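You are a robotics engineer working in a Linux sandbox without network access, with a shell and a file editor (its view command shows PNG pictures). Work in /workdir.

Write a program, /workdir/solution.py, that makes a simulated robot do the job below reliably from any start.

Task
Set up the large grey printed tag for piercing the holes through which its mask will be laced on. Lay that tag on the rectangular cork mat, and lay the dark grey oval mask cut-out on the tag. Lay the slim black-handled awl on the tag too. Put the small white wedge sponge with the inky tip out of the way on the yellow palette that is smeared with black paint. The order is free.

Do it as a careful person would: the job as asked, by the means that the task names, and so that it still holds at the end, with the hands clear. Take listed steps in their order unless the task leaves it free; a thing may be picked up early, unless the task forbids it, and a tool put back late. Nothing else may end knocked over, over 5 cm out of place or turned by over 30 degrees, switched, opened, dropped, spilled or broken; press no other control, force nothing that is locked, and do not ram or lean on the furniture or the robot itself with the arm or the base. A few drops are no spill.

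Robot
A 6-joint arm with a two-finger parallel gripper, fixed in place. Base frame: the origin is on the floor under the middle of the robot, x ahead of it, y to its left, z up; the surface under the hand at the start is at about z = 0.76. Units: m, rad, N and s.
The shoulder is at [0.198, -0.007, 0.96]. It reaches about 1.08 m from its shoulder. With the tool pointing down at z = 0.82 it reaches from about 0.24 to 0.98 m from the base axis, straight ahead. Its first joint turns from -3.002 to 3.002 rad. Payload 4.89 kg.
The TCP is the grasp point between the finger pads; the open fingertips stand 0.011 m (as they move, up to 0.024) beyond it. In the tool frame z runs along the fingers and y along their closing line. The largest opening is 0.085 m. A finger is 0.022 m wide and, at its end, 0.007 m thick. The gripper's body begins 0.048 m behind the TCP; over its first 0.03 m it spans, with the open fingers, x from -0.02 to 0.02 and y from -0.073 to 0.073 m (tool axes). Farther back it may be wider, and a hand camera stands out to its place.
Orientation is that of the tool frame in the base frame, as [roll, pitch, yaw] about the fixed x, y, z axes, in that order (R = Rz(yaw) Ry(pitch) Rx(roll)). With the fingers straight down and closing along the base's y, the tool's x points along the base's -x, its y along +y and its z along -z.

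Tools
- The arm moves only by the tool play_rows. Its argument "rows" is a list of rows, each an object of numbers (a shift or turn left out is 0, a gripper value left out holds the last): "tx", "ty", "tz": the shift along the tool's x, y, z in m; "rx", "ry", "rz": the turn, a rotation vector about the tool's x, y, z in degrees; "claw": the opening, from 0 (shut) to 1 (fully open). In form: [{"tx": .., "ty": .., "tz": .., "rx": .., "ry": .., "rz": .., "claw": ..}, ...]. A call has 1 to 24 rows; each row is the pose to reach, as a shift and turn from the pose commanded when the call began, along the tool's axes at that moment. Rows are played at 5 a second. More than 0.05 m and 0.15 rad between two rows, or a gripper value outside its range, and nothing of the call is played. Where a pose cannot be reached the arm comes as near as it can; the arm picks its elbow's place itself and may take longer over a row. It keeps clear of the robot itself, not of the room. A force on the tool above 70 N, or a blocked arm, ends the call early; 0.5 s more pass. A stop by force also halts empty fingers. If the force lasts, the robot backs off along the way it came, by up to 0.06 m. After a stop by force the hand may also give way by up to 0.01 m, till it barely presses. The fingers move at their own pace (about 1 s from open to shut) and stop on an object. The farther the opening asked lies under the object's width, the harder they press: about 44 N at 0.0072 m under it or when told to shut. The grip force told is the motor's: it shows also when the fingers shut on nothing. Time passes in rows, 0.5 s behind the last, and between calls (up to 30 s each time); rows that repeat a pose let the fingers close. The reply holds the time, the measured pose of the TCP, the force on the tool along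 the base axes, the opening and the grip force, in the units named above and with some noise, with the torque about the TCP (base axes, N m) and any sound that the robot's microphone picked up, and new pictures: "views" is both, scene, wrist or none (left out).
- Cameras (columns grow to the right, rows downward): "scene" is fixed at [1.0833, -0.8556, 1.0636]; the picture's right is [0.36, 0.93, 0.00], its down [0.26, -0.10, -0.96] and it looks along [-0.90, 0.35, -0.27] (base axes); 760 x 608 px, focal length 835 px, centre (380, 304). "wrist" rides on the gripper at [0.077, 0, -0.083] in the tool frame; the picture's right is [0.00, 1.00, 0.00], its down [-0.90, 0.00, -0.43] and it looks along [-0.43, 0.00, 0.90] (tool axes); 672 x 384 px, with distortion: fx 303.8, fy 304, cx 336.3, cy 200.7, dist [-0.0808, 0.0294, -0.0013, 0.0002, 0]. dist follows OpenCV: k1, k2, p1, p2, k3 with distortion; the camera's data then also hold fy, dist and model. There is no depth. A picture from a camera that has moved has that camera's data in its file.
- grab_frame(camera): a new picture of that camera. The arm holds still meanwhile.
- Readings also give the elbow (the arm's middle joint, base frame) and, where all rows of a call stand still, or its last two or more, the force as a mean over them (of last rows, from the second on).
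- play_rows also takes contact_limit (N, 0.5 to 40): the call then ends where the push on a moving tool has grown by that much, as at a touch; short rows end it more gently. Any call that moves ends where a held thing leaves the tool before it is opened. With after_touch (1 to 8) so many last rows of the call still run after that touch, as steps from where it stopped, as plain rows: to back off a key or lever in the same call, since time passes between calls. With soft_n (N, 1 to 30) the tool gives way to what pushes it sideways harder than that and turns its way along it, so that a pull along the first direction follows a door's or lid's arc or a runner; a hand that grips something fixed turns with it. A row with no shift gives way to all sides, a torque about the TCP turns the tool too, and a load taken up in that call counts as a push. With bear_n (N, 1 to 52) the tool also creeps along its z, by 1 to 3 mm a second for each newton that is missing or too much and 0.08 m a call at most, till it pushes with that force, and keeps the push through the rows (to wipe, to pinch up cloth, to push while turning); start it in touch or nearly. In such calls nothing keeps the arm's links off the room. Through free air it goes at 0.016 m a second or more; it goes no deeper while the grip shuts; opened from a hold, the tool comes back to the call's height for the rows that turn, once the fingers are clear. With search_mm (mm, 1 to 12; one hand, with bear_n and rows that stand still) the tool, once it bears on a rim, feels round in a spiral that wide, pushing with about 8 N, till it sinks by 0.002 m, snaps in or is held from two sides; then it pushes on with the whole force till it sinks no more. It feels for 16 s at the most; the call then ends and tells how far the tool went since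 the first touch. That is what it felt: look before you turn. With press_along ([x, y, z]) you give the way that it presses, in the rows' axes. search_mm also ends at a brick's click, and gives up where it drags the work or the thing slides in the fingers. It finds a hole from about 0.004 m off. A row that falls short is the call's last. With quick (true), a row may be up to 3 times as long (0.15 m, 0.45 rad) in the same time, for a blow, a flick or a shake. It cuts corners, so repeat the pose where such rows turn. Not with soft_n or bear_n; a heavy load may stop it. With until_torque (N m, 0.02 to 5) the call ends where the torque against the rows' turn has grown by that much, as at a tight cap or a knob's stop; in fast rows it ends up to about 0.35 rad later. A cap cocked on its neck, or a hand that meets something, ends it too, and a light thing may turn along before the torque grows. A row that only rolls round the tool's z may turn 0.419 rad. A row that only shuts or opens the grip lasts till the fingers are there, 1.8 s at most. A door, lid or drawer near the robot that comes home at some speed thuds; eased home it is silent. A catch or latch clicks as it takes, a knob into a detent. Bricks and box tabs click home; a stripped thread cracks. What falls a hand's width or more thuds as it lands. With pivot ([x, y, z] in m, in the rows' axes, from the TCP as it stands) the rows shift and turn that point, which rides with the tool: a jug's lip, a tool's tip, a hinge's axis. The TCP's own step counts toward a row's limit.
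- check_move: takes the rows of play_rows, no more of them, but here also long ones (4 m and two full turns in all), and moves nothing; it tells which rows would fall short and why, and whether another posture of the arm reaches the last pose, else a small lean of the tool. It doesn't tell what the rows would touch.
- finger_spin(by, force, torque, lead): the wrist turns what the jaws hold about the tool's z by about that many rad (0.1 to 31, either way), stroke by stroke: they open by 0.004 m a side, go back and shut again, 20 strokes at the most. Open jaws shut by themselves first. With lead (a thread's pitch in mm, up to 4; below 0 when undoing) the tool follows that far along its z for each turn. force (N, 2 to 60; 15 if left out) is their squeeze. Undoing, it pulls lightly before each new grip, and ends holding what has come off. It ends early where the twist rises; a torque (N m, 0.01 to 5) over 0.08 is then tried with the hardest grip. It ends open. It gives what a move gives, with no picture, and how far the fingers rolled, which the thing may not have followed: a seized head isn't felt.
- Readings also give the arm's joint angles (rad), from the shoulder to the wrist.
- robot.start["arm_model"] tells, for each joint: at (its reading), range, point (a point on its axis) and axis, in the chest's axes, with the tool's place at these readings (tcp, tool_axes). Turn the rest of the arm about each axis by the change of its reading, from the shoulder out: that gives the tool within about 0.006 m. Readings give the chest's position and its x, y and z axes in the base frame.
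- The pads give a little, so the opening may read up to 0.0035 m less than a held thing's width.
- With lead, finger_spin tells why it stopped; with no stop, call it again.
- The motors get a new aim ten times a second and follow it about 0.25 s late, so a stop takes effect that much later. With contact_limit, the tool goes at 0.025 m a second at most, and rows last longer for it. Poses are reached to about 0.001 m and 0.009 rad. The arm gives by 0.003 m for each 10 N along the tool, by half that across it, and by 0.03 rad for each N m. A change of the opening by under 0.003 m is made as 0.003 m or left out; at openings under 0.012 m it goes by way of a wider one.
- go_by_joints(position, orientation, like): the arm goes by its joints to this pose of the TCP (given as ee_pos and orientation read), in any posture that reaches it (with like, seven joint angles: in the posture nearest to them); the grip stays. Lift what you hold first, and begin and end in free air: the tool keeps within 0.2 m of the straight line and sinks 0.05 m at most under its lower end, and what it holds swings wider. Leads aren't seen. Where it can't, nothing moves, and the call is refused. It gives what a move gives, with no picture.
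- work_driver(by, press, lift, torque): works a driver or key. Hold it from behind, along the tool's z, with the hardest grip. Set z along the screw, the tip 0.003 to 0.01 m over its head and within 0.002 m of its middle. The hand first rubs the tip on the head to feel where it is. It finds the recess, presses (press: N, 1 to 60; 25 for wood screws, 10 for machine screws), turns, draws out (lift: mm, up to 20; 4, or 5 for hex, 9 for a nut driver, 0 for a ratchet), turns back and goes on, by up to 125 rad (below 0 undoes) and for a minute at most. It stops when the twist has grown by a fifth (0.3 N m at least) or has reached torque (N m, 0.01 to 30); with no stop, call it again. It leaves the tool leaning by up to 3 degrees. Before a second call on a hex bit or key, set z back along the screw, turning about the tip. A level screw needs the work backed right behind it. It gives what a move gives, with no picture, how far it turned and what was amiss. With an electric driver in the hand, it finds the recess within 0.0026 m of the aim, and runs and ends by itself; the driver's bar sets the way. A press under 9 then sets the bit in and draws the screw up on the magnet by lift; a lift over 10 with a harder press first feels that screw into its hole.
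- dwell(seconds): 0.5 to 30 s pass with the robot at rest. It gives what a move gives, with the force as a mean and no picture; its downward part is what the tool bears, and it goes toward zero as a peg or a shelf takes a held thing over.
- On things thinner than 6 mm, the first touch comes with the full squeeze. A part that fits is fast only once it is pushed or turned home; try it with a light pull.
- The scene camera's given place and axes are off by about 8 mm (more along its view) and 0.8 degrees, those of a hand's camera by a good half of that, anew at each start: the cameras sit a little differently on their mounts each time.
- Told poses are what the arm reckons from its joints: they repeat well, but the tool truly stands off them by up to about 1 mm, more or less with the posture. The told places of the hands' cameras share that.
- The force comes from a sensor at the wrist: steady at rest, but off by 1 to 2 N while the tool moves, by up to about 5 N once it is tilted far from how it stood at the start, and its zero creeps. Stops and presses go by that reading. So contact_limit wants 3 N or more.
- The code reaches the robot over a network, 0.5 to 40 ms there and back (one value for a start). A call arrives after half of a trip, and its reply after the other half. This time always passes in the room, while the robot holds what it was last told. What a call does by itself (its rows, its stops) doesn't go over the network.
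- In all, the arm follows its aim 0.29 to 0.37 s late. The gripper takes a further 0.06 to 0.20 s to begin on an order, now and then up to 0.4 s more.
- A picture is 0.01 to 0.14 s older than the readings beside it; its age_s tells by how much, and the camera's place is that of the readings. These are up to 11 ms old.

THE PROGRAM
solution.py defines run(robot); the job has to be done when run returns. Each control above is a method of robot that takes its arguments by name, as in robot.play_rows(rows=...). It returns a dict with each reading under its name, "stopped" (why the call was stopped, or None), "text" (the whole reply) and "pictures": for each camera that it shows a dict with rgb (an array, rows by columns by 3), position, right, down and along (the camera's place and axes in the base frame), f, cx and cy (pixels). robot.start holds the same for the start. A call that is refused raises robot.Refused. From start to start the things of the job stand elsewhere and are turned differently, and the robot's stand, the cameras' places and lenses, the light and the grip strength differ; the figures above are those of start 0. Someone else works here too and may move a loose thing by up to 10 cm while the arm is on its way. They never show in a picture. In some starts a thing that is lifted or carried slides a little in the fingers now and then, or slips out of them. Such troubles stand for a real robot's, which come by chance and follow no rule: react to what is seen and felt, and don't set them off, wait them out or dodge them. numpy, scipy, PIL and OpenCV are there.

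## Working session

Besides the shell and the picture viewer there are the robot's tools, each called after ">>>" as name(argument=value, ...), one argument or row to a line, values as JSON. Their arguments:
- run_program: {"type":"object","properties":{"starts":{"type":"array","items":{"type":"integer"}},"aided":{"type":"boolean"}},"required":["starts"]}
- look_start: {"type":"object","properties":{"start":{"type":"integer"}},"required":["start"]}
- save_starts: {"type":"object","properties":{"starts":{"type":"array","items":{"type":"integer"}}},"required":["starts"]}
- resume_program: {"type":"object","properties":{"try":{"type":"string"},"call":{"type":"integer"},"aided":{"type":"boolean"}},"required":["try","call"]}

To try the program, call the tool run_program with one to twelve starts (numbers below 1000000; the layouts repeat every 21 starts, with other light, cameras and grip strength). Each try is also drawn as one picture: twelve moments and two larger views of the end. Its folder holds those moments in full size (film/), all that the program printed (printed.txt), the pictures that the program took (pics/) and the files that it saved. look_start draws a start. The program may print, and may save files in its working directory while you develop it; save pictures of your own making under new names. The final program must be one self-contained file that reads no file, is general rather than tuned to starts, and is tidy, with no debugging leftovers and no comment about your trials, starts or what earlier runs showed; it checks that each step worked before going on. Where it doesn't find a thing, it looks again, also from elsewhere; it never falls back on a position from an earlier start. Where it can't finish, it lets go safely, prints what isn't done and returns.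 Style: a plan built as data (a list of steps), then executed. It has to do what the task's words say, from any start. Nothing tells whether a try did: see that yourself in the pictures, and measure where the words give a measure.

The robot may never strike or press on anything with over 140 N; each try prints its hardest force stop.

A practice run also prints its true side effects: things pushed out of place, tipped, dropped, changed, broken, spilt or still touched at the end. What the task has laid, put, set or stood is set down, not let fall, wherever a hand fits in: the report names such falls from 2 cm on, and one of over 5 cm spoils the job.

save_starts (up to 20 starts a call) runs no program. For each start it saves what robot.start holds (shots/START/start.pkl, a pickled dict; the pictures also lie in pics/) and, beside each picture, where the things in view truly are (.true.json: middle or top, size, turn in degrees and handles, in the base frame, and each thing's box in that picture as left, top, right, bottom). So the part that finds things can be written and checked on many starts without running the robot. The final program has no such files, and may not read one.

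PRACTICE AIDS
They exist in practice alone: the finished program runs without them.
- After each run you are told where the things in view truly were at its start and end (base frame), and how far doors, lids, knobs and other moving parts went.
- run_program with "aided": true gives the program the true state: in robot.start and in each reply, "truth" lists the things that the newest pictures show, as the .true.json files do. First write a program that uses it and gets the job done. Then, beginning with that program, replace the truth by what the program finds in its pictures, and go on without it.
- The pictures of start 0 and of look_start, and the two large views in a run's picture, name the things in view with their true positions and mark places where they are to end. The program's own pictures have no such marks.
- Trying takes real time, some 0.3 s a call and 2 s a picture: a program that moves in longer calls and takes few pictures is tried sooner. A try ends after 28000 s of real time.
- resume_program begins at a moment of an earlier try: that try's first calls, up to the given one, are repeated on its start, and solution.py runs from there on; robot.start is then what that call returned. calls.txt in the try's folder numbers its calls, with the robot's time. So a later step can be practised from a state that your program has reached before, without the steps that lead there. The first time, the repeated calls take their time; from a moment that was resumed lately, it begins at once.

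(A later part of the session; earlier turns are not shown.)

```bash
cd /workdir/dev; cat p6.py
```

```text
# ------------------------------------------------------ moving and looking

WANTED_ROOM = 0.014


def look_pose(point, height, yaw, opening, slant=np.zeros(3)):
    """The camera over the point, which then shows in the part of the picture that the fingers leave free."""
    axes = turn(slant) @ leaning(yaw, 0, 13)
    return Pose(point + turn(slant) @ UP * height - axes @ CAMERA_AT, axes, opening)


class Scout:
    """Travels over the table without touching anything, and keeps track of the things on it."""

    def __init__(self, robot):
        self.robot, self.arm = robot, Arm(robot)
        self.mount = np.zeros(6)
        self.bench = None
        self.grip = None
        self.fresh = []
        self.seen_in = {}
        self.doubted = {}
        scene = robot.start["pictures"]["scene"]
        ray = np.add(scene["along"], np.multiply(scene["down"], (0.6 * len(scene["rgb"]) - scene["cy"]) / scene["f"]))
        self.centre = scene["position"] + ray * (TABLE_GUESS - scene["position"][2]) / ray[2]

    @property
    def idle_opening(self):
        return self.grip.shut if self.grip else FULL_OPENING

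    def route(self, goal, floor, aside):
        """Up to the floor, across, and down; None if that is out of reach.  A load goes level, with a bow to one side."""
        chain, start = self.arm.chain, self.arm.aim
        ends, (first, last) = zip(self.arm.raised(start, floor), self.arm.raised(goal, floor))
        line, rotation = ends[1].at - ends[0].at, turn_between(start.axes, goal.axes)
        count = int(max(np.abs(last - first).max() / 0.11, (np.linalg.norm(line) + 2 * abs(aside)) / 0.025)) + 1
        way = [ends[0]]
        for part in np.arange(1, count) / count:
            at, axes = chain.forward(first + (last - first) * part)[:2]
            if self.grip:
                at = ends[0].at + line * part + heading(bearing(line) + np.pi / 2) * aside * np.sin(np.pi * part)
                axes = axes if abs(last[5] - first[5]) > 2 else start.axes @ turn(rotation * part)
            way.append(Pose(at, axes, start.opening + (goal.opening - start.opening) * part))
        return way + [ends[1], goal] if not self.grip or all(chain.solve(pose) is not None for pose in way[2::3]) else None

    def travel(self, goal):
        """An empty hand goes high over everything; a load goes as low as the things around allow."""
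        start, load = self.arm.aim, self.grip and self.grip.load
        floor = min(start.at[2], goal.at[2])
        if not self.grip and gap(start.at, goal.at) > 0.03:
            floor = max(floor, self.centre[2] + 0.14)
        tops = self.bench.obstacles(self.grip and self.grip.thing) if self.bench else np.zeros((0, 3))
        enough = min([0.02] + [room(balls_at(pose, load), tops) - 0.003 for pose in (start, goal)])
        choices = itertools.product(np.arange(0, 0.2, 0.02), (0, 0.04, -0.04, 0.08, -0.08) if self.grip else (0,))
        best, most = None, -0.005
        for lift, aside in sorted(choices, key=lambda choice: choice[0] + 0.3 * abs(choice[1])):
            way = self.route(goal, floor + lift, aside)
            if way:
                spare = min(room(balls_at(pose, load), tops) for pose in way)
                if spare > most:
                    best, most = way, spare
                if most >= enough:
                    break
        if best is None:
            raise Trouble("there is no free way for the hand")
        dev('travel', np.round(goal.at, 3), 'lift %.2f aside %.2f room %.3f' % (lift, aside, most)) if self.grip else 0  #DEV
        self.arm.move(*best, stride=0.03 if self.grip else 0.045)
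        self.arm.settle()

    def choose(self, options, *ignored, least=-0.003):
        """Of (cost, poses, result), the result with the best balance of cost and room that is in reach."""
        chain, tops = self.arm.chain, self.bench.obstacles(*ignored)
        best, best_value = None, -np.inf
        for cost, poses, result in sorted(options, key=lambda option: option[0]):
            if WANTED_ROOM - cost <= best_value:
                break
            poses = poses() if callable(poses) else poses
            spare = min([WANTED_ROOM] + [room(balls_at(pose), tops) for pose in poses])
            cost += 0.01 * sum(any(pose.is_near(stop, 0.03, 0.15) for pose in poses) for stop in self.arm.blocked)
            if spare < least or spare - cost <= best_value:
                continue
            angles = list(itertools.takewhile(lambda q: q is not None, (chain.solve(pose, JOINT_SPARE) for pose in poses)))
            if len(angles) == len(poses):
                wrists = np.vstack([chain.wrist_balls(q) for q in angles])
                if min(room(wrists, tops), self.bench.over_table(wrists)) > 0:
                    best, best_value = result, spare - cost
                    self.why = 'room %.4f cost %.4f' % (spare, cost)  #DEV
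        return best

    def picture(self):
        view = View(self.robot.grab_frame(camera="wrist")["pictures"]["wrist"], self.mount, self.arm.pose.opening)
        devshot(self, view)  #DEV
        return view

    def survey(self):
        """Pictures from three arcs over the part of the table that the scene camera is trained on."""
        chain, views = self.arm.chain, []
        distance, middle = gap(self.centre, chain.base), bearing(self.centre - chain.base)
        fan = np.radians(np.linspace(-35, 35, 6)) * (1 if bearing(self.arm.aim.at - chain.base) < middle else -1)
        for farther, facing in ((-0.16, 1.5 * np.pi), (0.03, np.pi), (0.2, 0.5 * np.pi)):
            for angle in middle + fan:
                poses = (look_pose(chain.base + heading(angle) * radius + UP * self.centre[2], 0.36, angle + facing,
                                   self.idle_opening)
                         for radius in np.arange(distance + farther, 0.3, -0.02))
                pose = next((pose for pose in poses if chain.reaches(pose)), None)
                if pose:
                    self.travel(pose)
                    views.append(self.picture())
            fan = -fan
        return views

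    def touch_down(self, pose, deeper=0.012):
        """Lower the hand to just over the pose, then on until it meets something."""
        self.arm.move(pose.moved(UP * 0.009), stride=0.015)
        stopped = self.arm.play([pose.moved(-UP * deeper)], stride=0.002, contact_limit=3.5)
        if not stopped or "changed by" not in stopped:
            raise Trouble(stopped or "nothing was felt where the surface should be")

    def feel_table(self):
        """The table's height, by a light touch on a bare spot; a second spot is tried if the first one surprises."""
        bench, touched = self.bench, []
        bare = ndimage.distance_transform_edt(~bench.contours & (bench.litter == 0) & (bench.insets > 0.03)) * bench.grid.pitch
        spots = bench.grid.world(*(10 * np.array(np.nonzero(bare[::10, ::10].T > 0.02))))
        for _ in range(2):
            poses = [standing(spot, downward(bearing(self.arm.chain.base - spot)), [0.03], bench.table + 0.015)
                     for spot in spots if all(gap(spot, other) > 0.1 for other in touched)]
            pose = self.choose((0.05 * gap(pose.at, self.centre), [pose.moved(UP * 0.04), pose], pose) for pose in poses)
            if pose is None:
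                break
            self.travel(pose.moved(UP * 0.04))
            self.touch_down(pose, 0.03)
            touched.append(self.arm.pose.at - UP * finger_reach(pose.opening))
            self.arm.move(pose.moved(UP * 0.04))
            if abs(touched[0][2] - bench.table) < 0.002:
                break
        return min((point[2] for point in touched), default=bench.table)

    def chart(self, views):
        """Map the table anew and search it for the things whose places are not known."""
        known, self.bench = self.bench.places, Bench(views, self.centre)
        for thing in (MAT, PALETTE, TAG, MASK, AWL, SPONGE):
            place = known.get(thing) or self.bench.search(thing, views)
            devplace('survey', place)  #DEV
            if thing in known or place.score >= 0.8 * thing.least_score:
                self.bench.take_out(place)
                self.bench.places[thing] = place

    def explore(self):
        """Learn the camera's mount, the table and the places of all things."""
        self.arm.move(self.arm.raised(self.arm.aim, self.centre[2] + 0.24)[0].opened(FULL_OPENING))
        views = self.survey()
        self.mount[:] = calibrate(views, self.centre)
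        self.bench = Bench(views, self.centre)
        self.centre = at_height(self.centre, self.feel_table())
        self.mount[:] = calibrate(views, self.centre)
        dev('table %.4f' % self.centre[2], np.round(self.mount, 4))  #DEV
        self.chart(views)

    def look(self, place, apart_from):
        """A picture of a place from above, taken well away from these earlier ones."""
        outward = heading(bearing(place.at - self.arm.chain.base) - np.pi / 2)
        along = heading(bearing(place.at - self.arm.chain.base))
        slants = [0 * along] + [outward * a for a in (0.2, 0.4)] + [along * a + outward * b for a in (0.3, -0.3) for b in (0, 0.25)]
        height = 0.25 + 0.5 * place.thing.radius
        options = []
        for yaw, slant in itertools.product(np.radians(np.arange(0, 360, 15)), slants):
            pose = look_pose(place.at, height, yaw, self.idle_opening, slant)
            camera = pose.world(CAMERA_AT)
            breadth = np.abs((place.outline - place.at) @ heading(yaw)).max()
            cost = (0.02 * np.linalg.norm(slant) + 0.5 * max(breadth - 0.065, 0)
                    + 0.002 * np.linalg.norm(turn_between(self.arm.aim.axes, pose.axes))
                    + sum(max(0.12 - gap(camera, view.told_at), 0) for view in apart_from))
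            options.append((cost, [pose], pose))
        pose = self.choose(options)
        if pose is None:
            raise Trouble(f"the camera cannot get over the {place.thing.name}")
        self.travel(pose)
        self.fresh.append(self.picture())
        return self.fresh[-1]

    def spot(self, expected, views, reach):
        """The best fit near the expected place, at the height that the thing has there."""
        thing, bench = expected.thing, self.bench
        near, far = (find(thing, views[-1:], expected.at, radius) for radius in (0.012, reach))
        place = near if near.is_like(expected, 0.01) and near.score > 0.8 * far.score else far
        level = bench.level(thing, place.at)
        if thing is MASK and len(views) > 1:
            place = max((views[-1].slid(place, z) for z in np.arange(bench.table, bench.table + 0.08, 0.001)),
                        key=lambda p: likeness(views[-2:], p.outline, Grid(p.at + UP * thing.rise, 0.06, 0.001)) or 0)
            level = place.at[2] if bench.is_raised(place) else bench.level(thing, place.at)
        if abs(level - expected.at[2]) > 0.002:
            place = find(thing, views[-1:], views[-1].slid(place, level).at, 0.02)
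        devplace('spot', place)  #DEV
        return views[-1].slid(place, level)

    def follow(self, expected):
        """A thing's place from a picture that shows all of it; looks from up to four sides.  None if it is not there."""
        thing, views, known = expected.thing, [], expected
        for attempt in range(4):
            reusable = [view for view in self.fresh if not views and view.shows(expected)]
            views.append(reusable[-1] if reusable else self.look(expected, views))
            if thing is MASK and attempt == 0 and self.bench.is_raised(expected):
                views.append(self.look(expected, views))
            place = self.spot(expected, views, 0.13 if attempt < 2 else 0.2)
            unmoved = place.is_like(known, 0.01)
            if place.score >= thing.least_score * (0.7 if unmoved else 1):
                if views[-1].shows(place) and (unmoved or thing is not MASK or len(views) > 1):
                    self.seen_in[thing] = views[-1]
                    return place
                expected = place
        return None

    def locate(self, thing):
        """Where a thing lies now.  Looks where it was, then from other sides, then all over the table."""
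        place = self.follow(self.bench.places[thing]) if thing in self.bench.places else None
        if place is None:
            self.bench.places.pop(thing, None)
            self.chart(self.survey())
            place = self.follow(self.bench.places[thing]) if thing in self.bench.places else None
        if place is None:
            raise Trouble(f"the {thing.name} is nowhere to be seen")
        self.bench.places[thing] = place
        return place

    def confirm(self, thing):
        """A last look before touching: raises Trouble if the thing seems moved, unless that just proved wrong."""
        place, doubted = self.bench.places[thing], self.doubted.pop(thing, None)
        grid = Grid(place.at + UP * thing.rise, thing.radius + 0.02, 0.001)
        alike = likeness([self.seen_in[thing], self.picture()], place.outline, grid, slack=2)
        dev('confirm', thing.name, alike and round(alike, 2))  #DEV
        self.fresh = []
        if alike is not None and alike < 0.4 and not (doubted and doubted.is_like(place, 0.004)):
            self.doubted[thing] = place
            raise Trouble(f"the {thing.name} has been moved")
```

```bash
cd /workdir/dev; cat p7.py
```

```text
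# ---------------------------------------------------------------- handling

@dataclass
class Step:
    thing: Thing
    onto: Thing
    goals: object        # yields (cost, place) for the thing
    core: float          # share of the thing's outline that has to lie over the support

    def __str__(self):
        return f"lay the {self.thing.name} on the {self.onto.name}"


class Worker(Scout):
    """Takes things up and lays them down."""

    def holds(self):
        reading = self.arm.reading
        if self.grip.thing is SPONGE:
            return reading["finger_force"] > 0.5
        return reading["opening"] > (0.008 if self.grip.thing is AWL else 0.00025)

    def plan_transfer(self, place, grips, goals, *ignored, least=-0.003):
        """A grip and a goal such that the hand fits in at both ends, with at least this much room."""
        goals, options = sorted(goals, key=lambda goal: goal[0])[:120], []
        for grip in grips:
            taking, laying = [placed(pose, place) for pose in grip.taking()] if place else [], grip.laying()
            if not taking or self.choose([(0, taking, True)], grip.thing, *ignored, least=least):
                options += [(grip.cost + cost, functools.partial(both_ends, taking, laying, goal), (grip, goal))
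                            for cost, goal in goals]
        return self.choose(options, grips[0].thing, *ignored, least=least) if grips else None

    def take(self, place, grip):
        arm = self.arm
        over, near, there = (placed(pose, place) for pose in grip.taking())
        self.travel(over)
        self.confirm(place.thing)
        if isinstance(grip, Pinch):
            arm.move(near, stride=0.02)
            arm.move(there, stride=0.005, contact_limit=6)
            arm.set_opening(grip.shut)
        else:
            arm.move(near.moved(UP * 0.025), stride=0.02)
            arm.move(near, there, stride=0.005, contact_limit=6)
            arm.move(*(placed(pose, place) for pose in grip.shutting(self.bench.is_raised(place))), stride=0.006)
        self.grip = grip
        arm.move(arm.aim.moved(UP * 0.028), stride=0.01)
        dev('took', place.thing.name, arm.reading['opening'], arm.reading['finger_force'])  #DEV
        if not self.holds():
            raise Trouble(f"the {place.thing.name} is not in the fingers")

    def lay(self, goal, support=None):
        arm, grip = self.arm, self.grip
        aim = goal if isinstance(grip, Pinch) else grip.aimed(goal)
        there = placed(grip.carrying, aim)
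        self.travel(there.moved(UP * 0.025))
        dev('over', goal.thing.name, arm.reading['opening'], arm.reading['finger_force'])  #DEV
        if not self.holds():
            raise Trouble(f"the {goal.thing.name} is no longer in the fingers")
        if support:
            self.confirm(support)
        if isinstance(grip, Pinch):
            arm.move(there.moved(UP * 0.009), stride=0.015)
            arm.play([there], stride=0.002, contact_limit=3.5)
        else:
            self.touch_down(there)
        dev('touch dz %.4f' % (arm.pose.at[2] - there.at[2]), arm.reading['contact_force'])  #DEV
        self.bench.places[goal.thing], self.grip, self.fresh = goal, None, []
        if isinstance(grip, Pinch):
            arm.set_opening(grip.release)
            arm.move(arm.aim.moved(UP * 0.02), stride=0.005)
        else:
            arm.set_opening(grip.WIDE)
            arm.move(*(placed(pose, aim) for pose in grip.letting_down()), stride=0.004, swing=0.06)
        arm.move(placed(grip.laying()[0 if isinstance(grip, Pinch) else -1], aim), stride=0.025)

    def move_thick(self, thing, goals, support=None):
        place = self.locate(thing)
        plan = self.plan_transfer(place, list(pinches(thing)), goals)
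        if plan is None:
            raise Trouble(f"the hand does not fit in at the {thing.name} or where it is to go")
        dev('plan', thing.name, self.why, 'grip cost %.4f' % plan[0].cost)  #DEV
        self.take(place, plan[0])
        self.lay(plan[1], support)

    def free_bites(self, place, margin):
        """The bites at which the lower finger passes the table by this margin."""
        return [bite for bite in bites(place.thing)
                if all(self.bench.over_table(balls_at(placed(pose, place))) > margin for pose in bite.taking()[1:])]

    def pushing(self, place, direction, distance):
        """The stroke that slides a card: behind its rear edge, or on its face if it is too thin or something is there."""
        opening = min(0.035, 0.3 * place.thing.width)
        ahead, left = heading(direction), heading(direction + np.pi / 2)
        rear = ((place.outline - place.at) @ ahead).min()
        behind = np.array([place.at + ahead * (rear - back) + left * aside for back in (0.01, 0.03) for aside in (-0.025, 0, 0.025)])
        styles = [(0.01, 0.4 * rear, distance, 10)]
        if place.thing is TAG and place.at[2] < self.bench.table + 0.004 and not self.bench.taken(behind, TAG).any():
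            styles.append((0, rear - 0.017, distance + 0.006, 3.5))
        options = []
        for (cost, begin, length, force), flip, tilt in itertools.product(styles, (0, np.pi), (0, 12, -12, 24, -24)):
            first = standing(place.at + ahead * begin, leaning(direction + flip, 0, tilt), [opening], place.at[2])
            way = [first.moved(UP * 0.06)] + [first.moved(ahead * length * part) for part in (0, 0.33, 0.67, 1)]
            options.append((cost + 0.0004 * abs(tilt) + 0.0001 * flip, way, (first, ahead * length, force)))
        return self.choose(options, AWL, place.thing)

    def stroke(self, thing, first, shift, force):
        """Move the fingertips along the table with a steady force on it, so that they neither ride up nor slip."""
        arm = self.arm
        self.travel(first.moved(UP * 0.06))
        unloaded = arm.reading["contact_force"][2]
        self.confirm(thing)
        self.touch_down(first)
        count = int(np.linalg.norm(shift) / 0.04) + 1
        for _ in range(count):
            missing = force - (arm.reading["contact_force"][2] - unloaded)
            dev('   push F %.1f z %.4f' % (force - missing, arm.pose.at[2]))  #DEV
            pressed = arm.aim.moved(-UP * np.clip(0.0003 * missing, -0.001, 0.00035 * force))
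            arm.move(pressed, pressed.moved(shift / count), stride=0.005, contact_limit=force + 14)
            self.bench.places[thing] = self.bench.places[thing].moved(shift / count)
        lifted = arm.aim.moved(UP * 0.006 - 0.001 * shift / np.linalg.norm(shift))
        arm.move(lifted, lifted.moved(UP * 0.06))

    def slide_cost(self, place, direction, distance):
        """What it costs to slide a card over this stretch, and the points that it sweeps."""
        bench = self.bench
        points = place.filled()
        swept = np.vstack([points + heading(direction) * part for part in np.arange(0.008, distance + 0.012, 0.008)])
        swept = swept[np.unique(np.rint(swept / 0.005), axis=0, return_index=True)[1]]
        swept = swept[place.depth(swept) < 0.002]
        bumps = bench.read(bench.heights, swept) > 0.007
        for thing in {MAT, PALETTE, TAG} - {place.thing} & set(bench.places):
            bumps |= bench.places[thing].depth(swept) > 0
        return 1 + distance / 0.2 + bench.read(bench.litter, swept).sum() / 15 + bumps.sum() / 3, swept

    def plan_slides(self, place, goals):
        """The first of one or two pushes that leave the card overhanging the table's edge, and all that they need clear."""
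        directions = place.yaw + np.arange(4) * np.pi / 2
        keep = min(0.018, 0.13 * place.thing.length)
        plans = []
        for first, shift in [(None, 0)] + list(itertools.product(directions, (0.03, 0.06, 0.09, 0.12))):
            middle = place.moved(heading(first or 0) * shift)
            for second in directions if self.bench.inset(middle.at)[0] > keep else []:
                if first is not None and abs(np.cos(first - second)) > 0.5:
                    continue
                lengths = np.arange(0.005, 0.6, 0.005)
                insets = self.bench.inset(middle.at + np.outer(lengths, heading(second)))
                if insets.min() < keep:
                    ends = [length for length, inset in zip(lengths[:(insets < keep).argmax()], insets) if inset < keep + 0.018]
                    pushes = [(place, first, shift)] * (first is not None)
                    if ends:
                        plans.append((sum(self.slide_cost(*push)[0] for push in pushes + [(middle, second, ends[0])]),
                                      pushes, middle, second, ends))
        for cost, pushes, middle, direction, ends in sorted(plans, key=lambda plan: plan[0]):
            for least, length in itertools.product((0.006, -0.003), ends):
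                end = middle.moved(heading(direction) * length)
                whole = pushes + [(middle, direction, length)]
                grips = self.free_bites(end, 0.006 if length == ends[-1] else 0.012)
                plan = self.plan_transfer(end, grips, goals, AWL, least=least)
                if plan and all(self.pushing(*push) for push in whole):
                    hand = np.vstack([balls_at(placed(pose, end))[:, :3] for pose in plan[0].taking()])
                    swept = [self.slide_cost(*push)[1] for push in whole] + [hand[hand[:, 2] < self.bench.table + 0.035]]
                    dev('slides cost %.1f' % cost, [(round(np.degrees(p[1])), round(p[2], 3)) for p in whole])  #DEV
                    return whole[0], np.vstack(swept)
        raise Trouble(f"there is no way to slide the {place.thing.name} to the table's edge")

    def in_the_way(self, points):
        """The awl or the sponge, if it lies on the table among these points."""
        for thing in (AWL, SPONGE):
            place = self.bench.places.get(thing)
            if place and place.at[2] < self.bench.table + 0.004 and place.depth(points).max() > -0.14:
                place = self.locate(thing)
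                if place.depth(points).max() > -0.014:
                    return place
        return None

    def move_card(self, thing, goals, support):
        """A card is taken where it overhangs; from the bare table it is first slid to the edge, a stretch at a time."""
        goals = list(goals)
        for _ in range(12):
            place = self.locate(thing)
            plan = self.plan_transfer(place, self.free_bites(place, 0.004), goals)
            if plan:
                dev('plan', thing.name, self.why, 'bite', round(np.degrees(plan[0].yaw + place.yaw)), round(plan[0].aside, 3), plan[0].side, 'lay', round(np.degrees(wrap(plan[0].yaw + plan[1].yaw))))  #DEV
                self.take(place, plan[0])
                return self.lay(plan[1], support)
            if self.bench.is_raised(place):
                break
            (_, direction, distance), needed = self.plan_slides(place, goals)
            blocking = self.in_the_way(needed)
            if blocking:
                self.move_thick(blocking.thing, out_of_the_way(self.bench, blocking, needed))
            else:
                stretch = distance / np.ceil(distance / 0.13)
                self.stroke(thing, *(self.pushing(place, direction, stretch) or self.pushing(place, direction, distance)))
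        raise Trouble(f"the fingers cannot get under the {thing.name}")

    def straighten(self, card, support):
        """Push the corner of a card that sticks out the most back to the rim of its support."""
        corners = support.own(card.outline)
        beyond = np.abs(corners) - [support.thing.length / 2, support.thing.width / 2]
        options = []
        for corner, axis in zip(*np.nonzero(beyond > 0.3 * beyond.max())):
            outward, sideways = np.eye(2)[[axis, 1 - axis]] * np.sign(corners[corner])
            point = support.world(corners[corner] - sideways * 0.012 + outward * 0.018)
            direction = bearing(support.world(-outward) - support.at)
            for flip, tilt in itertools.product((0, np.pi), (0, 12, -12, 24, -24, 36, -36)):
                first = standing(at_height(point, card.at[2]), leaning(direction + flip, 0, tilt), [0.012], self.bench.table)
                shift = heading(direction) * min(beyond[corner, axis] + 0.017 - 0.011 / np.cos(np.radians(tilt)), 0.07)
                cost = 0.0003 * abs(tilt) + 0.5 * (beyond.max() - beyond[corner, axis])
                options.append((cost, [first.moved(UP * 0.06), first, first.moved(shift)], (first, shift, 2.5)))
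        stroke = self.choose(options, card.thing)
        if stroke is None:
            raise Trouble(f"the hand cannot get at the {card.thing.name}'s rim")
        self.stroke(card.thing, *stroke)

    def overhang(self, step):
        """How far the thing's core sticks out over its support, as the pictures show it now."""
        support, place = self.locate(step.onto), self.locate(step.thing)
        return -support.depth(place.world(step.thing.outline * step.core)).min()

    def advance(self, step):
        """One try at a step."""
        if self.grip and self.grip.thing is not step.thing:
            return self.let_go()
        support = self.locate(step.onto)
        if self.grip:
            plan = self.plan_transfer(None, [self.grip], step.goals(self))
            return self.lay(plan[1], step.onto) if plan else self.let_go()
        if step.thing is TAG and support.depth(self.locate(TAG).filled()).max() > 0.02:
            return self.straighten(self.bench.places[TAG], support)
        (self.move_card if step.thing in (TAG, MASK) else self.move_thick)(step.thing, step.goals(self), step.onto)

    def perform(self, step):
        """Work at a step until the pictures show it done; returns what stands against that, or None."""
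        problem = None
        for attempt in range(10):
            try:
                places = self.bench.places
                near = all(thing in places for thing in (step.thing, step.onto)) and \
                    places[step.onto].depth(places[step.thing].at)[0] > -0.02
                if near and not self.grip:
                    overhang = self.overhang(step)
                    dev('overhang', step.thing.name, round(overhang, 4))  #DEV
                    if overhang < 0.003 + 0.001 * attempt:
                        return None
                    problem = f"it sticks out by {overhang:.3f} m"
                if attempt < 9:
                    self.advance(step)
            except (Trouble, self.robot.Refused) as trouble:
                dev('TROUBLE', str(trouble)[:150])  #DEV
                problem = str(trouble)
                self.back_off()
        self.let_go()
        return problem or "it is not on there"

    def back_off(self):
        """After trouble: find out whether the load is still there, and rise clear."""
        arm, self.fresh = self.arm, []
        arm.settle()
        if self.grip and not self.holds():
            thing, self.grip = self.grip.thing, None
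            below = arm.aim.at + arm.aim.axes[:, 2] * 0.03
            self.bench.places[thing] = Place(thing, at_height(below, self.bench.level(thing, below)), 0)
        if not self.grip:
            arm.play([arm.aim.opened(max(arm.aim.opening, 0.02))] * 2)
        floor = min(arm.aim.at[2] + (0.02 if self.grip else 0.06), self.bench.table + 0.14)
        arm.play([arm.raised(arm.aim, floor)[0]], stride=0.01)

    def let_go(self):
        """Set a load down on whatever is under it."""
        arm = self.arm
        if self.grip:
            arm.play([arm.aim.moved(-UP * 0.2)], stride=0.004, contact_limit=3.5)
            arm.play([arm.aim.opened(0.036)] * 3)
            self.back_off()


def both_ends(taking, laying, goal):
    return [placed(pose, goal) for pose in laying] + taking


# -------------------------------------------------------------------- plan

PLAN = [
    Step(SPONGE, PALETTE, on_paint, 0.5),
    Step(TAG, MAT, square_on_mat, 1.0),
    Step(MASK, TAG, on_far_half, 0.6),
    Step(AWL, TAG, beside_mask, 0.6),
]


def run(robot):
    worker = Worker(robot)
    try:
        worker.explore()
    except (Trouble, robot.Refused) as trouble:
        print(f"Nothing is done: {trouble}.")
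        return
    problems = {}
    for step in PLAN + PLAN:
        dev('== %s  t=%s' % (step, worker.arm.reading['time_s']))  #DEV
        if not problems.get(step.thing):
            problems[step.thing] = "its support is not in place" if problems.get(step.onto) else worker.perform(step)
    for step in PLAN:
        if problems[step.thing]:
            print(f"Not done: {step} ({problems[step.thing]}).")
```

```bash
cd /workdir/dev; cat p1.py p2.py
```

```text
# ------------------------------------------------------------------ camera

@dataclass
class Grid:
    """A level square of pixels in the base frame, seen from above."""
    centre: np.ndarray
    half: float
    pitch: float

    @property
    def size(self):
        return 2 * int(round(self.half / self.pitch)) + 1

    def world(self, col, row):
        col, row = np.asarray(col, float) - self.size // 2, np.asarray(row, float) - self.size // 2
        return self.centre + self.pitch * np.stack([col, -row, 0 * col], -1)

    def pixel(self, points):
        offset = (np.asarray(points) - self.centre) / self.pitch
        return np.stack([offset[..., 0], -offset[..., 1]], -1) + self.size // 2

    def stencil(self, polygon, margin):
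        """Which pixels lie inside the polygon or within the margin of it."""
        inside = np.zeros((self.size, self.size), np.uint8)
        cv2.fillPoly(inside, [np.rint(self.pixel(polygon)).astype(np.int32)], 1)
        return cv2.dilate(inside, disc(margin / self.pitch)) > 0


class View:
    """A wrist picture without distortion.  `mount` is the shared correction of the camera's place."""
    LENS = np.array([[380.0, 0, 470], [0, 380, 280], [0, 0, 1]])
    SIZE = (940, 540)

    def __init__(self, picture, mount, opening):
        self.mount = mount
        self.told_at = np.asarray(picture["position"])
        self.told_axes = np.column_stack([picture[key] for key in ("right", "down", "along")])
        lens = np.array([[picture["f"], 0, picture["cx"]], [0, picture.get("fy", picture["f"]), picture["cy"]], [0, 0, 1]])
        maps = cv2.initUndistortRectifyMap(lens, np.asarray(picture.get("dist", np.zeros(5))), None,
                                           self.LENS, self.SIZE, cv2.CV_32FC1)
        rgb = np.ascontiguousarray(picture["rgb"], np.uint8)
        self.rgb = cv2.remap(rgb, *maps, cv2.INTER_CUBIC, borderMode=cv2.BORDER_REPLICATE)
        inside = cv2.remap(np.ones(rgb.shape[:2], np.uint8), *maps, cv2.INTER_NEAREST)
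        x, y = np.meshgrid(*[(np.arange(n) - self.LENS[k, 2]) / self.LENS[k, k] for k, n in enumerate(self.SIZE)])
        beside_finger = np.abs(x) - 0.31 * opening / FULL_OPENING
        finger_line = np.interp(beside_finger, [-0.04, 0, 0.21, 0.49], [0.7, 0, 0, 0.23])
        self.clear = inside * (y < finger_line + np.interp(opening, [0.04, FULL_OPENING], [0.06, 0.13]))

    def pose(self, mount=None):
        mount = self.mount if mount is None else mount
        return self.told_at + self.told_axes @ mount[:3], self.told_axes @ turn(mount[3:6])

    def slopes(self, points):
        """Picture coordinates of points at focal length one."""
        origin, axes = self.pose()
        local = (points - origin) @ axes
        return local[..., :2] / np.maximum(local[..., 2:], 1e-3)

    def hits(self, slopes, z, mount=None):
        """Where the rays with these slopes meet the level z."""
        origin, axes = self.pose(mount)
        rays = np.column_stack([slopes, np.ones(len(slopes))]) @ axes.T
        return origin + rays * ((z - origin[2]) / rays[:, 2:])

    def sample(self, points):  #DEV
        where = (self.slopes(points) * self.LENS[0, 0] + self.LENS[:2, 2]).astype(np.float32)  #DEV
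        rgb = cv2.remap(self.rgb, where, None, cv2.INTER_LINEAR, borderMode=cv2.BORDER_REPLICATE)  #DEV
        return rgb.astype(np.float32), cv2.remap(self.clear, where, None, cv2.INTER_NEAREST) > 0  #DEV
  #DEV
    def shows(self, place):
        """Whether a thing at that place is wholly in sight, and seen steeply enough to be measured."""
        origin = self.pose()[0]
        rim = place.world(trace(place.thing.outline * 1.06, 0.01)[0])
        where = (self.slopes(rim) * self.LENS[0, 0] + self.LENS[:2, 2]).astype(np.float32)
        in_sight = cv2.remap(self.clear, where[None], None, cv2.INTER_NEAREST).all()
        return bool(in_sight) and gap(origin, place.at) < 0.65 * (origin[2] - place.at[2])

    def slid(self, place, z):
        """The place at height z that looks the same from here."""
        origin = self.pose()[0] - UP * place.thing.rise
        return place.moved((origin - place.at) * (z - place.at[2]) / (origin[2] - place.at[2]))

    def warp(self, grid):
        """The homography from a grid's pixels to the picture's."""
        origin, axes = self.pose()
        return self.LENS @ axes.T @ np.column_stack([[grid.pitch, 0, 0], [0, -grid.pitch, 0], grid.world(0, 0) - origin])

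    def level(self, grid, image=None):
        """The picture as it falls on a grid, and which pixels are in sight."""
        warp, size, inverse = self.warp(grid), (grid.size, grid.size), cv2.WARP_INVERSE_MAP
        image = cv2.warpPerspective(self.rgb if image is None else image, warp, size,
                                    flags=inverse | cv2.INTER_LINEAR, borderMode=cv2.BORDER_REPLICATE)
        return image.astype(np.float32), cv2.warpPerspective(self.clear, warp, size, flags=inverse) > 0


def median(layers):
    """The median of levelled pictures where they are in sight, and where any of them is."""
    count = sum(seen.astype(int) for _, seen in layers)[..., None]
    stack = np.sort([np.where(seen[..., None], image, np.inf) for image, seen in layers], axis=0)
    low, high = (np.take_along_axis(stack, index[None], 0)[0] for index in (np.maximum(count - 1, 0) // 2, count // 2))
    return np.where(count > 0, (low + high) / 2, 0).astype(np.float32), count[..., 0] > 0


def blur(image, sigma):
    return cv2.GaussianBlur(image, (0, 0), sigma)


def ramp(value, zero, one):
    return np.clip((value - zero) / (one - zero), 0, 1)


def brightness(rgb):
    """Log brightness, whose differences do not depend on the light."""
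    return np.log(rgb.mean(-1, dtype=np.float32) + 12)


def disc(radius):
    return cv2.getStructuringElement(cv2.MORPH_ELLIPSE, (2 * int(radius) + 1,) * 2)


def shrink(mask, radius):
    return cv2.erode(mask.astype(np.uint8), disc(radius)) > 0


def calibrate(views, centre):
    """The camera's offset on its mount, from marks on the table around the centre that several views show."""
    grid = Grid(centre, 0.42, 0.00125)
    layers = []
    for view in views:
        rgb, seen = view.level(grid)
        light = brightness(rgb)
        detail = np.clip(128 + 300 * (blur(light, 0.8) - blur(light, 6)), 0, 255).astype(np.uint8)
        layers.append((view, detail, shrink(seen, 12)))
    pairs = []
    for (a, first, seen_a), (b, second, seen_b) in itertools.combinations(layers, 2):
        corners = cv2.goodFeaturesToTrack(first, 120, 0.03, 12, mask=(seen_a & seen_b).astype(np.uint8), blockSize=9)
        if corners is None:
            continue
        there, ok, _ = cv2.calcOpticalFlowPyrLK(first, second, corners, None, maxLevel=2)
        back = cv2.calcOpticalFlowPyrLK(second, first, there, None, maxLevel=2)[0]
        good = (ok[:, 0] > 0) & (np.abs(back - corners).max((1, 2)) < 0.3) & (np.abs(there - corners).max((1, 2)) < 16)
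        if good.sum() >= 5:
            pairs.append((a, a.slopes(grid.world(*corners[good, 0].T)), b, b.slopes(grid.world(*there[good, 0].T))))

    def misfit(x):
        errors = [(a.hits(u, centre[2], x) - b.hits(v, centre[2], x))[:, :2].ravel() for a, u, b, v in pairs]
        return np.concatenate(errors + [0.05 * x])

    x = np.zeros(6)
    for scale in (0.003, 0.001, 0.0005):
        x = least_squares(misfit, x, loss="cauchy", f_scale=scale, x_scale=0.005).x
    return x


def raised_contours(views, grid):
    """Each view's contours, without those that lie flat on the grid's plane."""
    details = []
    for view in views:
        logs = np.log(view.rgb + np.float32(12))
        tones = np.dstack([logs.mean(2), 1.5 * (logs[..., 0] - logs[..., 1])])
        details.append(np.tanh((blur(tones, 1.3) - blur(tones, 3.5)) / 0.04))
    flat = median([view.level(grid, detail) for view, detail in zip(views, details)])[0]
    for view, own in zip(views, details):
        shared = cv2.warpPerspective(flat, view.warp(grid), view.SIZE)
        both, first, second = (blur((a * b).sum(2), 2.5) for a, b in ((own, shared), (own, own), (shared, shared)))
        yield own * ramp(both / (np.sqrt(first * second) + 0.02), 0.75, 0.45)[..., None]


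def relief(views, grid):
    """Heights above the grid at which the views' contours agree; zero where they tell nothing."""
    details = list(raised_contours(views, Grid(grid.centre, grid.half + 0.15, grid.pitch)))
    heights = np.arange(0, 0.15, 0.003)
    scores = []
    for height in heights:
        plane = Grid(grid.centre + UP * height, grid.half, grid.pitch)
        total = power = count = 0
        for view, detail in zip(views, details):
            layer, seen = view.level(plane, detail)
            layer *= seen[..., None]
            total, power, count = total + layer, power + layer * layer, count + seen.astype(np.float32)
        agreement = blur((total * total - power).sum(2) / np.maximum(count * (count - 1), 6), 2)
        score = agreement / (blur(power.sum(2) / np.maximum(count, 1), 2) + 0.05)
        scores.append(score - 0.5 / np.sqrt(np.maximum(count * (count - 1), 1)))
    scores = np.array(scores)
    best = scores.max(0)
    found = np.where(best > 0.24, heights[(scores >= best - 0.03).argmax(0)], 0)
    patches = ndimage.label(found > 0.013)[0]
    return found * (np.bincount(patches.ravel())[patches] >= 14)


def likeness(views, region, grid, slack=0):
    """Correlation of two views inside a polygon, give or take some pixels; None if they share too little of it."""
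    inside = grid.stencil(region, 0.005)
    layers = [view.level(grid) for view in views]
    shared = inside & shrink(layers[0][1] & layers[1][1], 0.006 / grid.pitch)
    if shared.sum() < 0.2 * inside.sum():
        return None
    first, second = (blur(light, 1) - blur(light, 4) for light in (brightness(rgb) for rgb, _ in layers))
    shifts = itertools.product(range(-slack, slack + 1), repeat=2)
    return max(float(np.corrcoef(first[shared], np.roll(second, shift, (0, 1))[shared])[0, 1]) for shift in shifts)

# ---------------------------------------------------------- finding things

def box(length, width, middle=0.0):
    """Corners of a rectangle in a thing's own axes (x along its length)."""
    return np.array([[1, 1], [-1, 1], [-1, -1], [1, -1]]) * [length / 2, width / 2] + [middle, 0]


def oval(length, width):
    angle = np.linspace(0, 2 * np.pi, 36, endpoint=False)
    return np.column_stack([np.cos(angle) * length / 2, np.sin(angle) * width / 2])


def mirrored(half_in_mm):
    half = np.array(half_in_mm) / 1000
    return np.vstack([half, half[-2:0:-1] * [1, -1]])


def trace(polygon, step=0.0007):
    """Points along a polygon's sides, and the side's direction at each."""
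    points, angles = [], []
    for a, b in zip(polygon, np.roll(polygon, -1, 0)):
        count = int(np.linalg.norm(b - a) / step) + 1
        points.append(a + np.outer((np.arange(count) + 0.5) / count, b - a))
        angles.append(np.full(count, bearing(b - a)))
    return np.vstack(points), np.concatenate(angles)


def cues(views, grid):
    """Maps of what tells the things apart, as the median of the views on a grid."""
    rgb, seen = median([view.level(grid) for view in views])
    seen = shrink(seen, 1)
    mm = 0.001 / grid.pitch
    logs = np.log(rgb + 12)
    light = brightness(rgb)
    red, yellow = (blur(logs[..., k] - logs[..., k + 1], mm) for k in (0, 1))
    white = blur(cv2.dilate(blur(light, 2 * mm), np.ones((int(80 * mm),) * 2)), 15 * mm)
    sigma = max(0.8 * mm, 0.7)
    slopes = [np.gradient(blur(channel, sigma) * sigma) for channel in (light, 1.5 * red, yellow)]
    xx, xy, yy = (sum(s[i] * s[j] for s in slopes) for i, j in ((1, 1), (1, 0), (0, 0)))
    maps = {"light": light, "shade": white - light, "dark": ramp(white - light, 0.6, 1.1),
            "grey": ramp(yellow, 0.45, 0.25), "ochre": ramp(yellow, 0.35, 0.55) * ramp(red, 0.75, 0.55),
            "yellow": ramp(yellow - np.abs(red), 0.08, 0.25) * ramp(yellow, 0.2, 0.35) * ramp(white - light, 1.3, 1.0),
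            "busy": ramp(blur(np.abs(blur(light, sigma) - blur(light, 2.5 * mm + 0.7)), 1.5 * mm), 0.012, 0.04)}
    maps["black"] = maps["dark"] * (np.abs(red) < 0.25)
    for name, floor in (("edge", 0.03), ("faint edge", 0.01)):
        maps[name + " cos"], maps[name + " sin"] = np.array([yy - xx, 2 * xy]) / (xx + yy + floor ** 2)
    return {name: (layer * seen).astype(np.float32) for name, layer in maps.items()} | {"seen": seen.astype(np.float32)}


class Probe:
    """Means of the cues over shapes turned by one yaw, for every place on the grid at once."""

    def __init__(self, maps, pitch, yaw):
        self.maps, self.yaw = maps, yaw
        self.to_pixels = np.array([[np.cos(yaw), -np.sin(yaw)], [-np.sin(yaw), -np.cos(yaw)]]) / pitch

    def area(self, cue, polygon):
        corners = polygon @ self.to_pixels
        reach = int(np.abs(corners).max()) + 2
        fine = np.zeros((4 * (2 * reach + 1),) * 2, np.uint8)
        cv2.fillPoly(fine, [np.rint((corners + reach) * 4 + 1.5).astype(np.int32)], 255)
        kernel = cv2.resize(fine, None, fx=0.25, fy=0.25, interpolation=cv2.INTER_AREA).astype(np.float32)
        return self.spread(cue, kernel / kernel.sum())

    def line(self, cue, polygon):
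        points, angles = trace(polygon)
        return self.spread(cue, self.splat(points, np.ones_like(angles)))

    def edge(self, polygon, cue="edge"):
        """Near one where contours run along the polygon's sides."""
        points, angles = trace(polygon)
        doubled = 2 * (angles + self.yaw)
        return np.maximum(self.spread(cue + " cos", self.splat(points, np.cos(doubled)))
                          + self.spread(cue + " sin", self.splat(points, np.sin(doubled))), 0)

    def framed(self, polygon, cue="edge"):
        """Like edge, but low where one of the sides is missing."""
        sides = [self.edge(np.array(ends), cue) for ends in zip(polygon, np.roll(polygon, -1, 0))]
        return np.prod(np.add(sides, 0.02), axis=0) ** (1 / len(sides))

    def splat(self, points, weights):
        pixels = points @ self.to_pixels
        reach = int(np.abs(pixels).max()) + 2
        kernel = np.zeros((2 * reach + 1,) * 2, np.float32)
        for corner in itertools.product((0, 1), repeat=2):
            near = np.floor(pixels).astype(int) + corner
            np.add.at(kernel, (near[:, 1] + reach, near[:, 0] + reach), weights * np.prod(1 - np.abs(pixels - near), 1))
        return kernel / len(points)

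    def spread(self, cue, kernel):
        return cv2.filter2D(self.maps[cue], -1, kernel, borderType=cv2.BORDER_CONSTANT)


def looks_like_tag(probe):
    face = box(TAG.length - 0.01, TAG.width - 0.01)
    return probe.framed(TAG.outline) * ramp(probe.area("grey", face), 0.2, 0.6) * ramp(probe.area("busy", face), 0.2, 0.5)


def looks_like_mat(probe):
    margin = probe.line("ochre", box(MAT.length - 0.012, MAT.width - 0.012))
    return probe.framed(MAT.outline, "faint edge") * ramp(margin, 0.2, 0.7)


def looks_like_palette(probe):
    rim, paint = probe.line("yellow", PALETTE.outline * 0.9), probe.area("dark", PALETTE.outline * 0.7)
    return probe.edge(PALETTE.outline) ** 0.5 * ramp(rim, 0.08, 0.45) * ramp(paint, 0.2, 0.5)


def looks_like_mask(probe):
    face = MASK.outline * 0.85
    shade = probe.area("shade", face)
    stands_out = ramp(shade - probe.line("shade", oval(0.09, 0.062)), 0, 0.4)
    return (probe.edge(MASK.outline) * ramp(probe.area("busy", face * 0.7), 0.3, 0.7) * ramp(shade, 0.15, 0.4)
            * ramp(shade, 1.6, 1.2)
            * ramp(probe.area("grey", face), 0.2, 0.6) * (0.5 + 0.5 * stands_out))


def looks_like_awl(probe):
    """A black bar with a white butt behind it, and a ferrule and a needle ahead; its middle is the handle's."""
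    handle, butt, ferrule = box(0.102, 0.009), box(0.020, 0.008, -0.0655), box(0.004, 0.006, 0.0555)
    black = probe.area("light", handle)
    ends = ramp(probe.area("light", butt) - black, 0.3, 1.2) * ramp(probe.area("light", ferrule) - black, 0.1, 1.1)
    tips = probe.edge(box(0.036, 0.002, 0.0765), "faint edge") + probe.edge(box(0.025, 0.012, -0.0655), "faint edge")
    return ramp(probe.area("dark", handle), 0.5, 1) * ends * (0.2 + 0.5 * probe.edge(box(0.105, 0.014)) + 0.2 * tips)


def looks_like_sponge(probe):
    """A plain white block with an inky end."""
    body, ink = box(0.028, 0.018, -0.006), box(0.007, 0.020, 0.021)
    inky = ramp(probe.area("light", body) - probe.area("light", ink), 0.3, 0.9)
    white = ramp(probe.area("shade", body), 0.35, 0.1) * ramp(probe.area("grey", body), 0.3, 0.8)
    return inky * white * ramp(probe.area("busy", body * 0.7), 0.8, 0.3) * probe.framed(SPONGE.outline, "faint edge")


@dataclass(frozen=True, eq=False)
class Thing:
    name: str
    outline: np.ndarray
    thickness: float
    rise: float          # height of its visible outline over what it lies on
    period: float        # turn after which it looks the same
    judge: object
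    least_score: float

    @property
    def length(self):
        return float(np.ptp(self.outline[:, 0]))

    @property
    def width(self):
        return float(np.ptp(self.outline[:, 1]))

    @property
    def radius(self):
        return float(np.linalg.norm(self.outline, axis=1).max())


MASK_SHAPE = mirrored([(38, 0), (34, 7), (26, 13.5), (16, 17.5), (2, 19), (-1, 23.5), (-8, 25.5), (-14, 23.5),
                       (-17, 18), (-25, 14.5), (-33, 8), (-38, 0)])
TAG = Thing("tag", box(0.171, 0.088), 0.001, 0.001, np.pi, looks_like_tag, 0.45)
MAT = Thing("mat", box(0.200, 0.114), 0.008, 0.008, np.pi, looks_like_mat, 0.6)
PALETTE = Thing("palette", oval(0.124, 0.078), 0.009, 0.005, np.pi, looks_like_palette, 0.3)
MASK = Thing("mask", MASK_SHAPE, 0.001, 0.001, 2 * np.pi, looks_like_mask, 0.44)
AWL = Thing("awl", box(0.19, 0.014), 0.014, 0.007, 2 * np.pi, looks_like_awl, 0.45)
SPONGE = Thing("sponge", box(0.048, 0.025), 0.018, 0.011, 2 * np.pi, looks_like_sponge, 0.38)


@dataclass
class Place:
    """Where a thing lies: its middle at the height of its underside, and its yaw."""
    thing: Thing
    at: np.ndarray
    yaw: float
    score: float = 0.0

    def world(self, points):
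        points = np.asarray(points)
        return self.at + points[..., :1] * heading(self.yaw) + points[..., 1:2] * heading(self.yaw + np.pi / 2)

    def own(self, points):
        return (np.asarray(points) - self.at) @ np.column_stack([heading(self.yaw), heading(self.yaw + np.pi / 2)])

    @property
    def outline(self):
        return self.world(self.thing.outline)

    @property
    def top(self):
        return self.at[2] + self.thing.thickness

    def filled(self, step=0.008):
        """Points all over the underside."""
        rim = trace(self.thing.outline, step)[0]
        return self.world(np.vstack([rim * scale for scale in np.arange(1, 0, -2 * step / self.thing.width)]))

    def moved(self, shift):
        return Place(self.thing, self.at + shift, self.yaw, self.score)

    def is_like(self, other, distance):
        """Whether both lie alike, within this distance at the middle and twice that at the ends."""
        return gap(self.at, other.at) < distance and abs(wrap(self.yaw - other.yaw, np.pi)) * self.thing.radius < 2 * distance

    def depth(self, points):
        """How far points lie inside the outline; negative outside."""
        contour = (self.thing.outline * 1000).astype(np.float32)
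        return np.array([cv2.pointPolygonTest(contour, tuple(p), True) for p in self.own(np.atleast_2d(points)) * 1000]) / 1000


def best_place(thing, views, centre, reach, pitch, yaws):
    """The best fit of a thing that lies within reach of the centre, and at its height."""
    grid = Grid(centre + UP * thing.rise, reach + thing.radius + 0.02, pitch)
    maps = cues(views, grid)
    within = np.hypot(*np.ogrid[[slice(-(grid.size // 2), grid.size // 2 + 1)] * 2]) * pitch <= reach
    if EXCL is not None: within = within & (np.linalg.norm((grid.world(*np.meshgrid(*[np.arange(grid.size)]*2))-EXCL)[...,:2],axis=-1)>0.03)  #DEV
    best = Place(thing, centre, yaws[0])
    for yaw in yaws:
        scores = thing.judge(Probe(maps, pitch, yaw)) * within
        row, col = np.unravel_index(scores.argmax(), scores.shape)
        if scores[row, col] > best.score:
            best = Place(thing, at_height(grid.world(col, row), centre[2]), yaw, float(scores[row, col]))
    return best


def find(thing, views, centre, reach):
    """Search coarsely around the centre and at its height, then finely around the best fit."""
    pitch = 0.002 if reach > 0.2 or thing.width > 0.06 else 0.0015
    step = min(0.007 / thing.radius, 0.17)
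    rough = best_place(thing, views, centre, reach, pitch, np.arange(0, thing.period, step))
    yaws = rough.yaw + np.add.outer(np.arange(0, thing.period, np.pi), np.linspace(-step, step, 9)).ravel()
    return best_place(thing, views, rough.at, 0.005, 0.0008, yaws)
```

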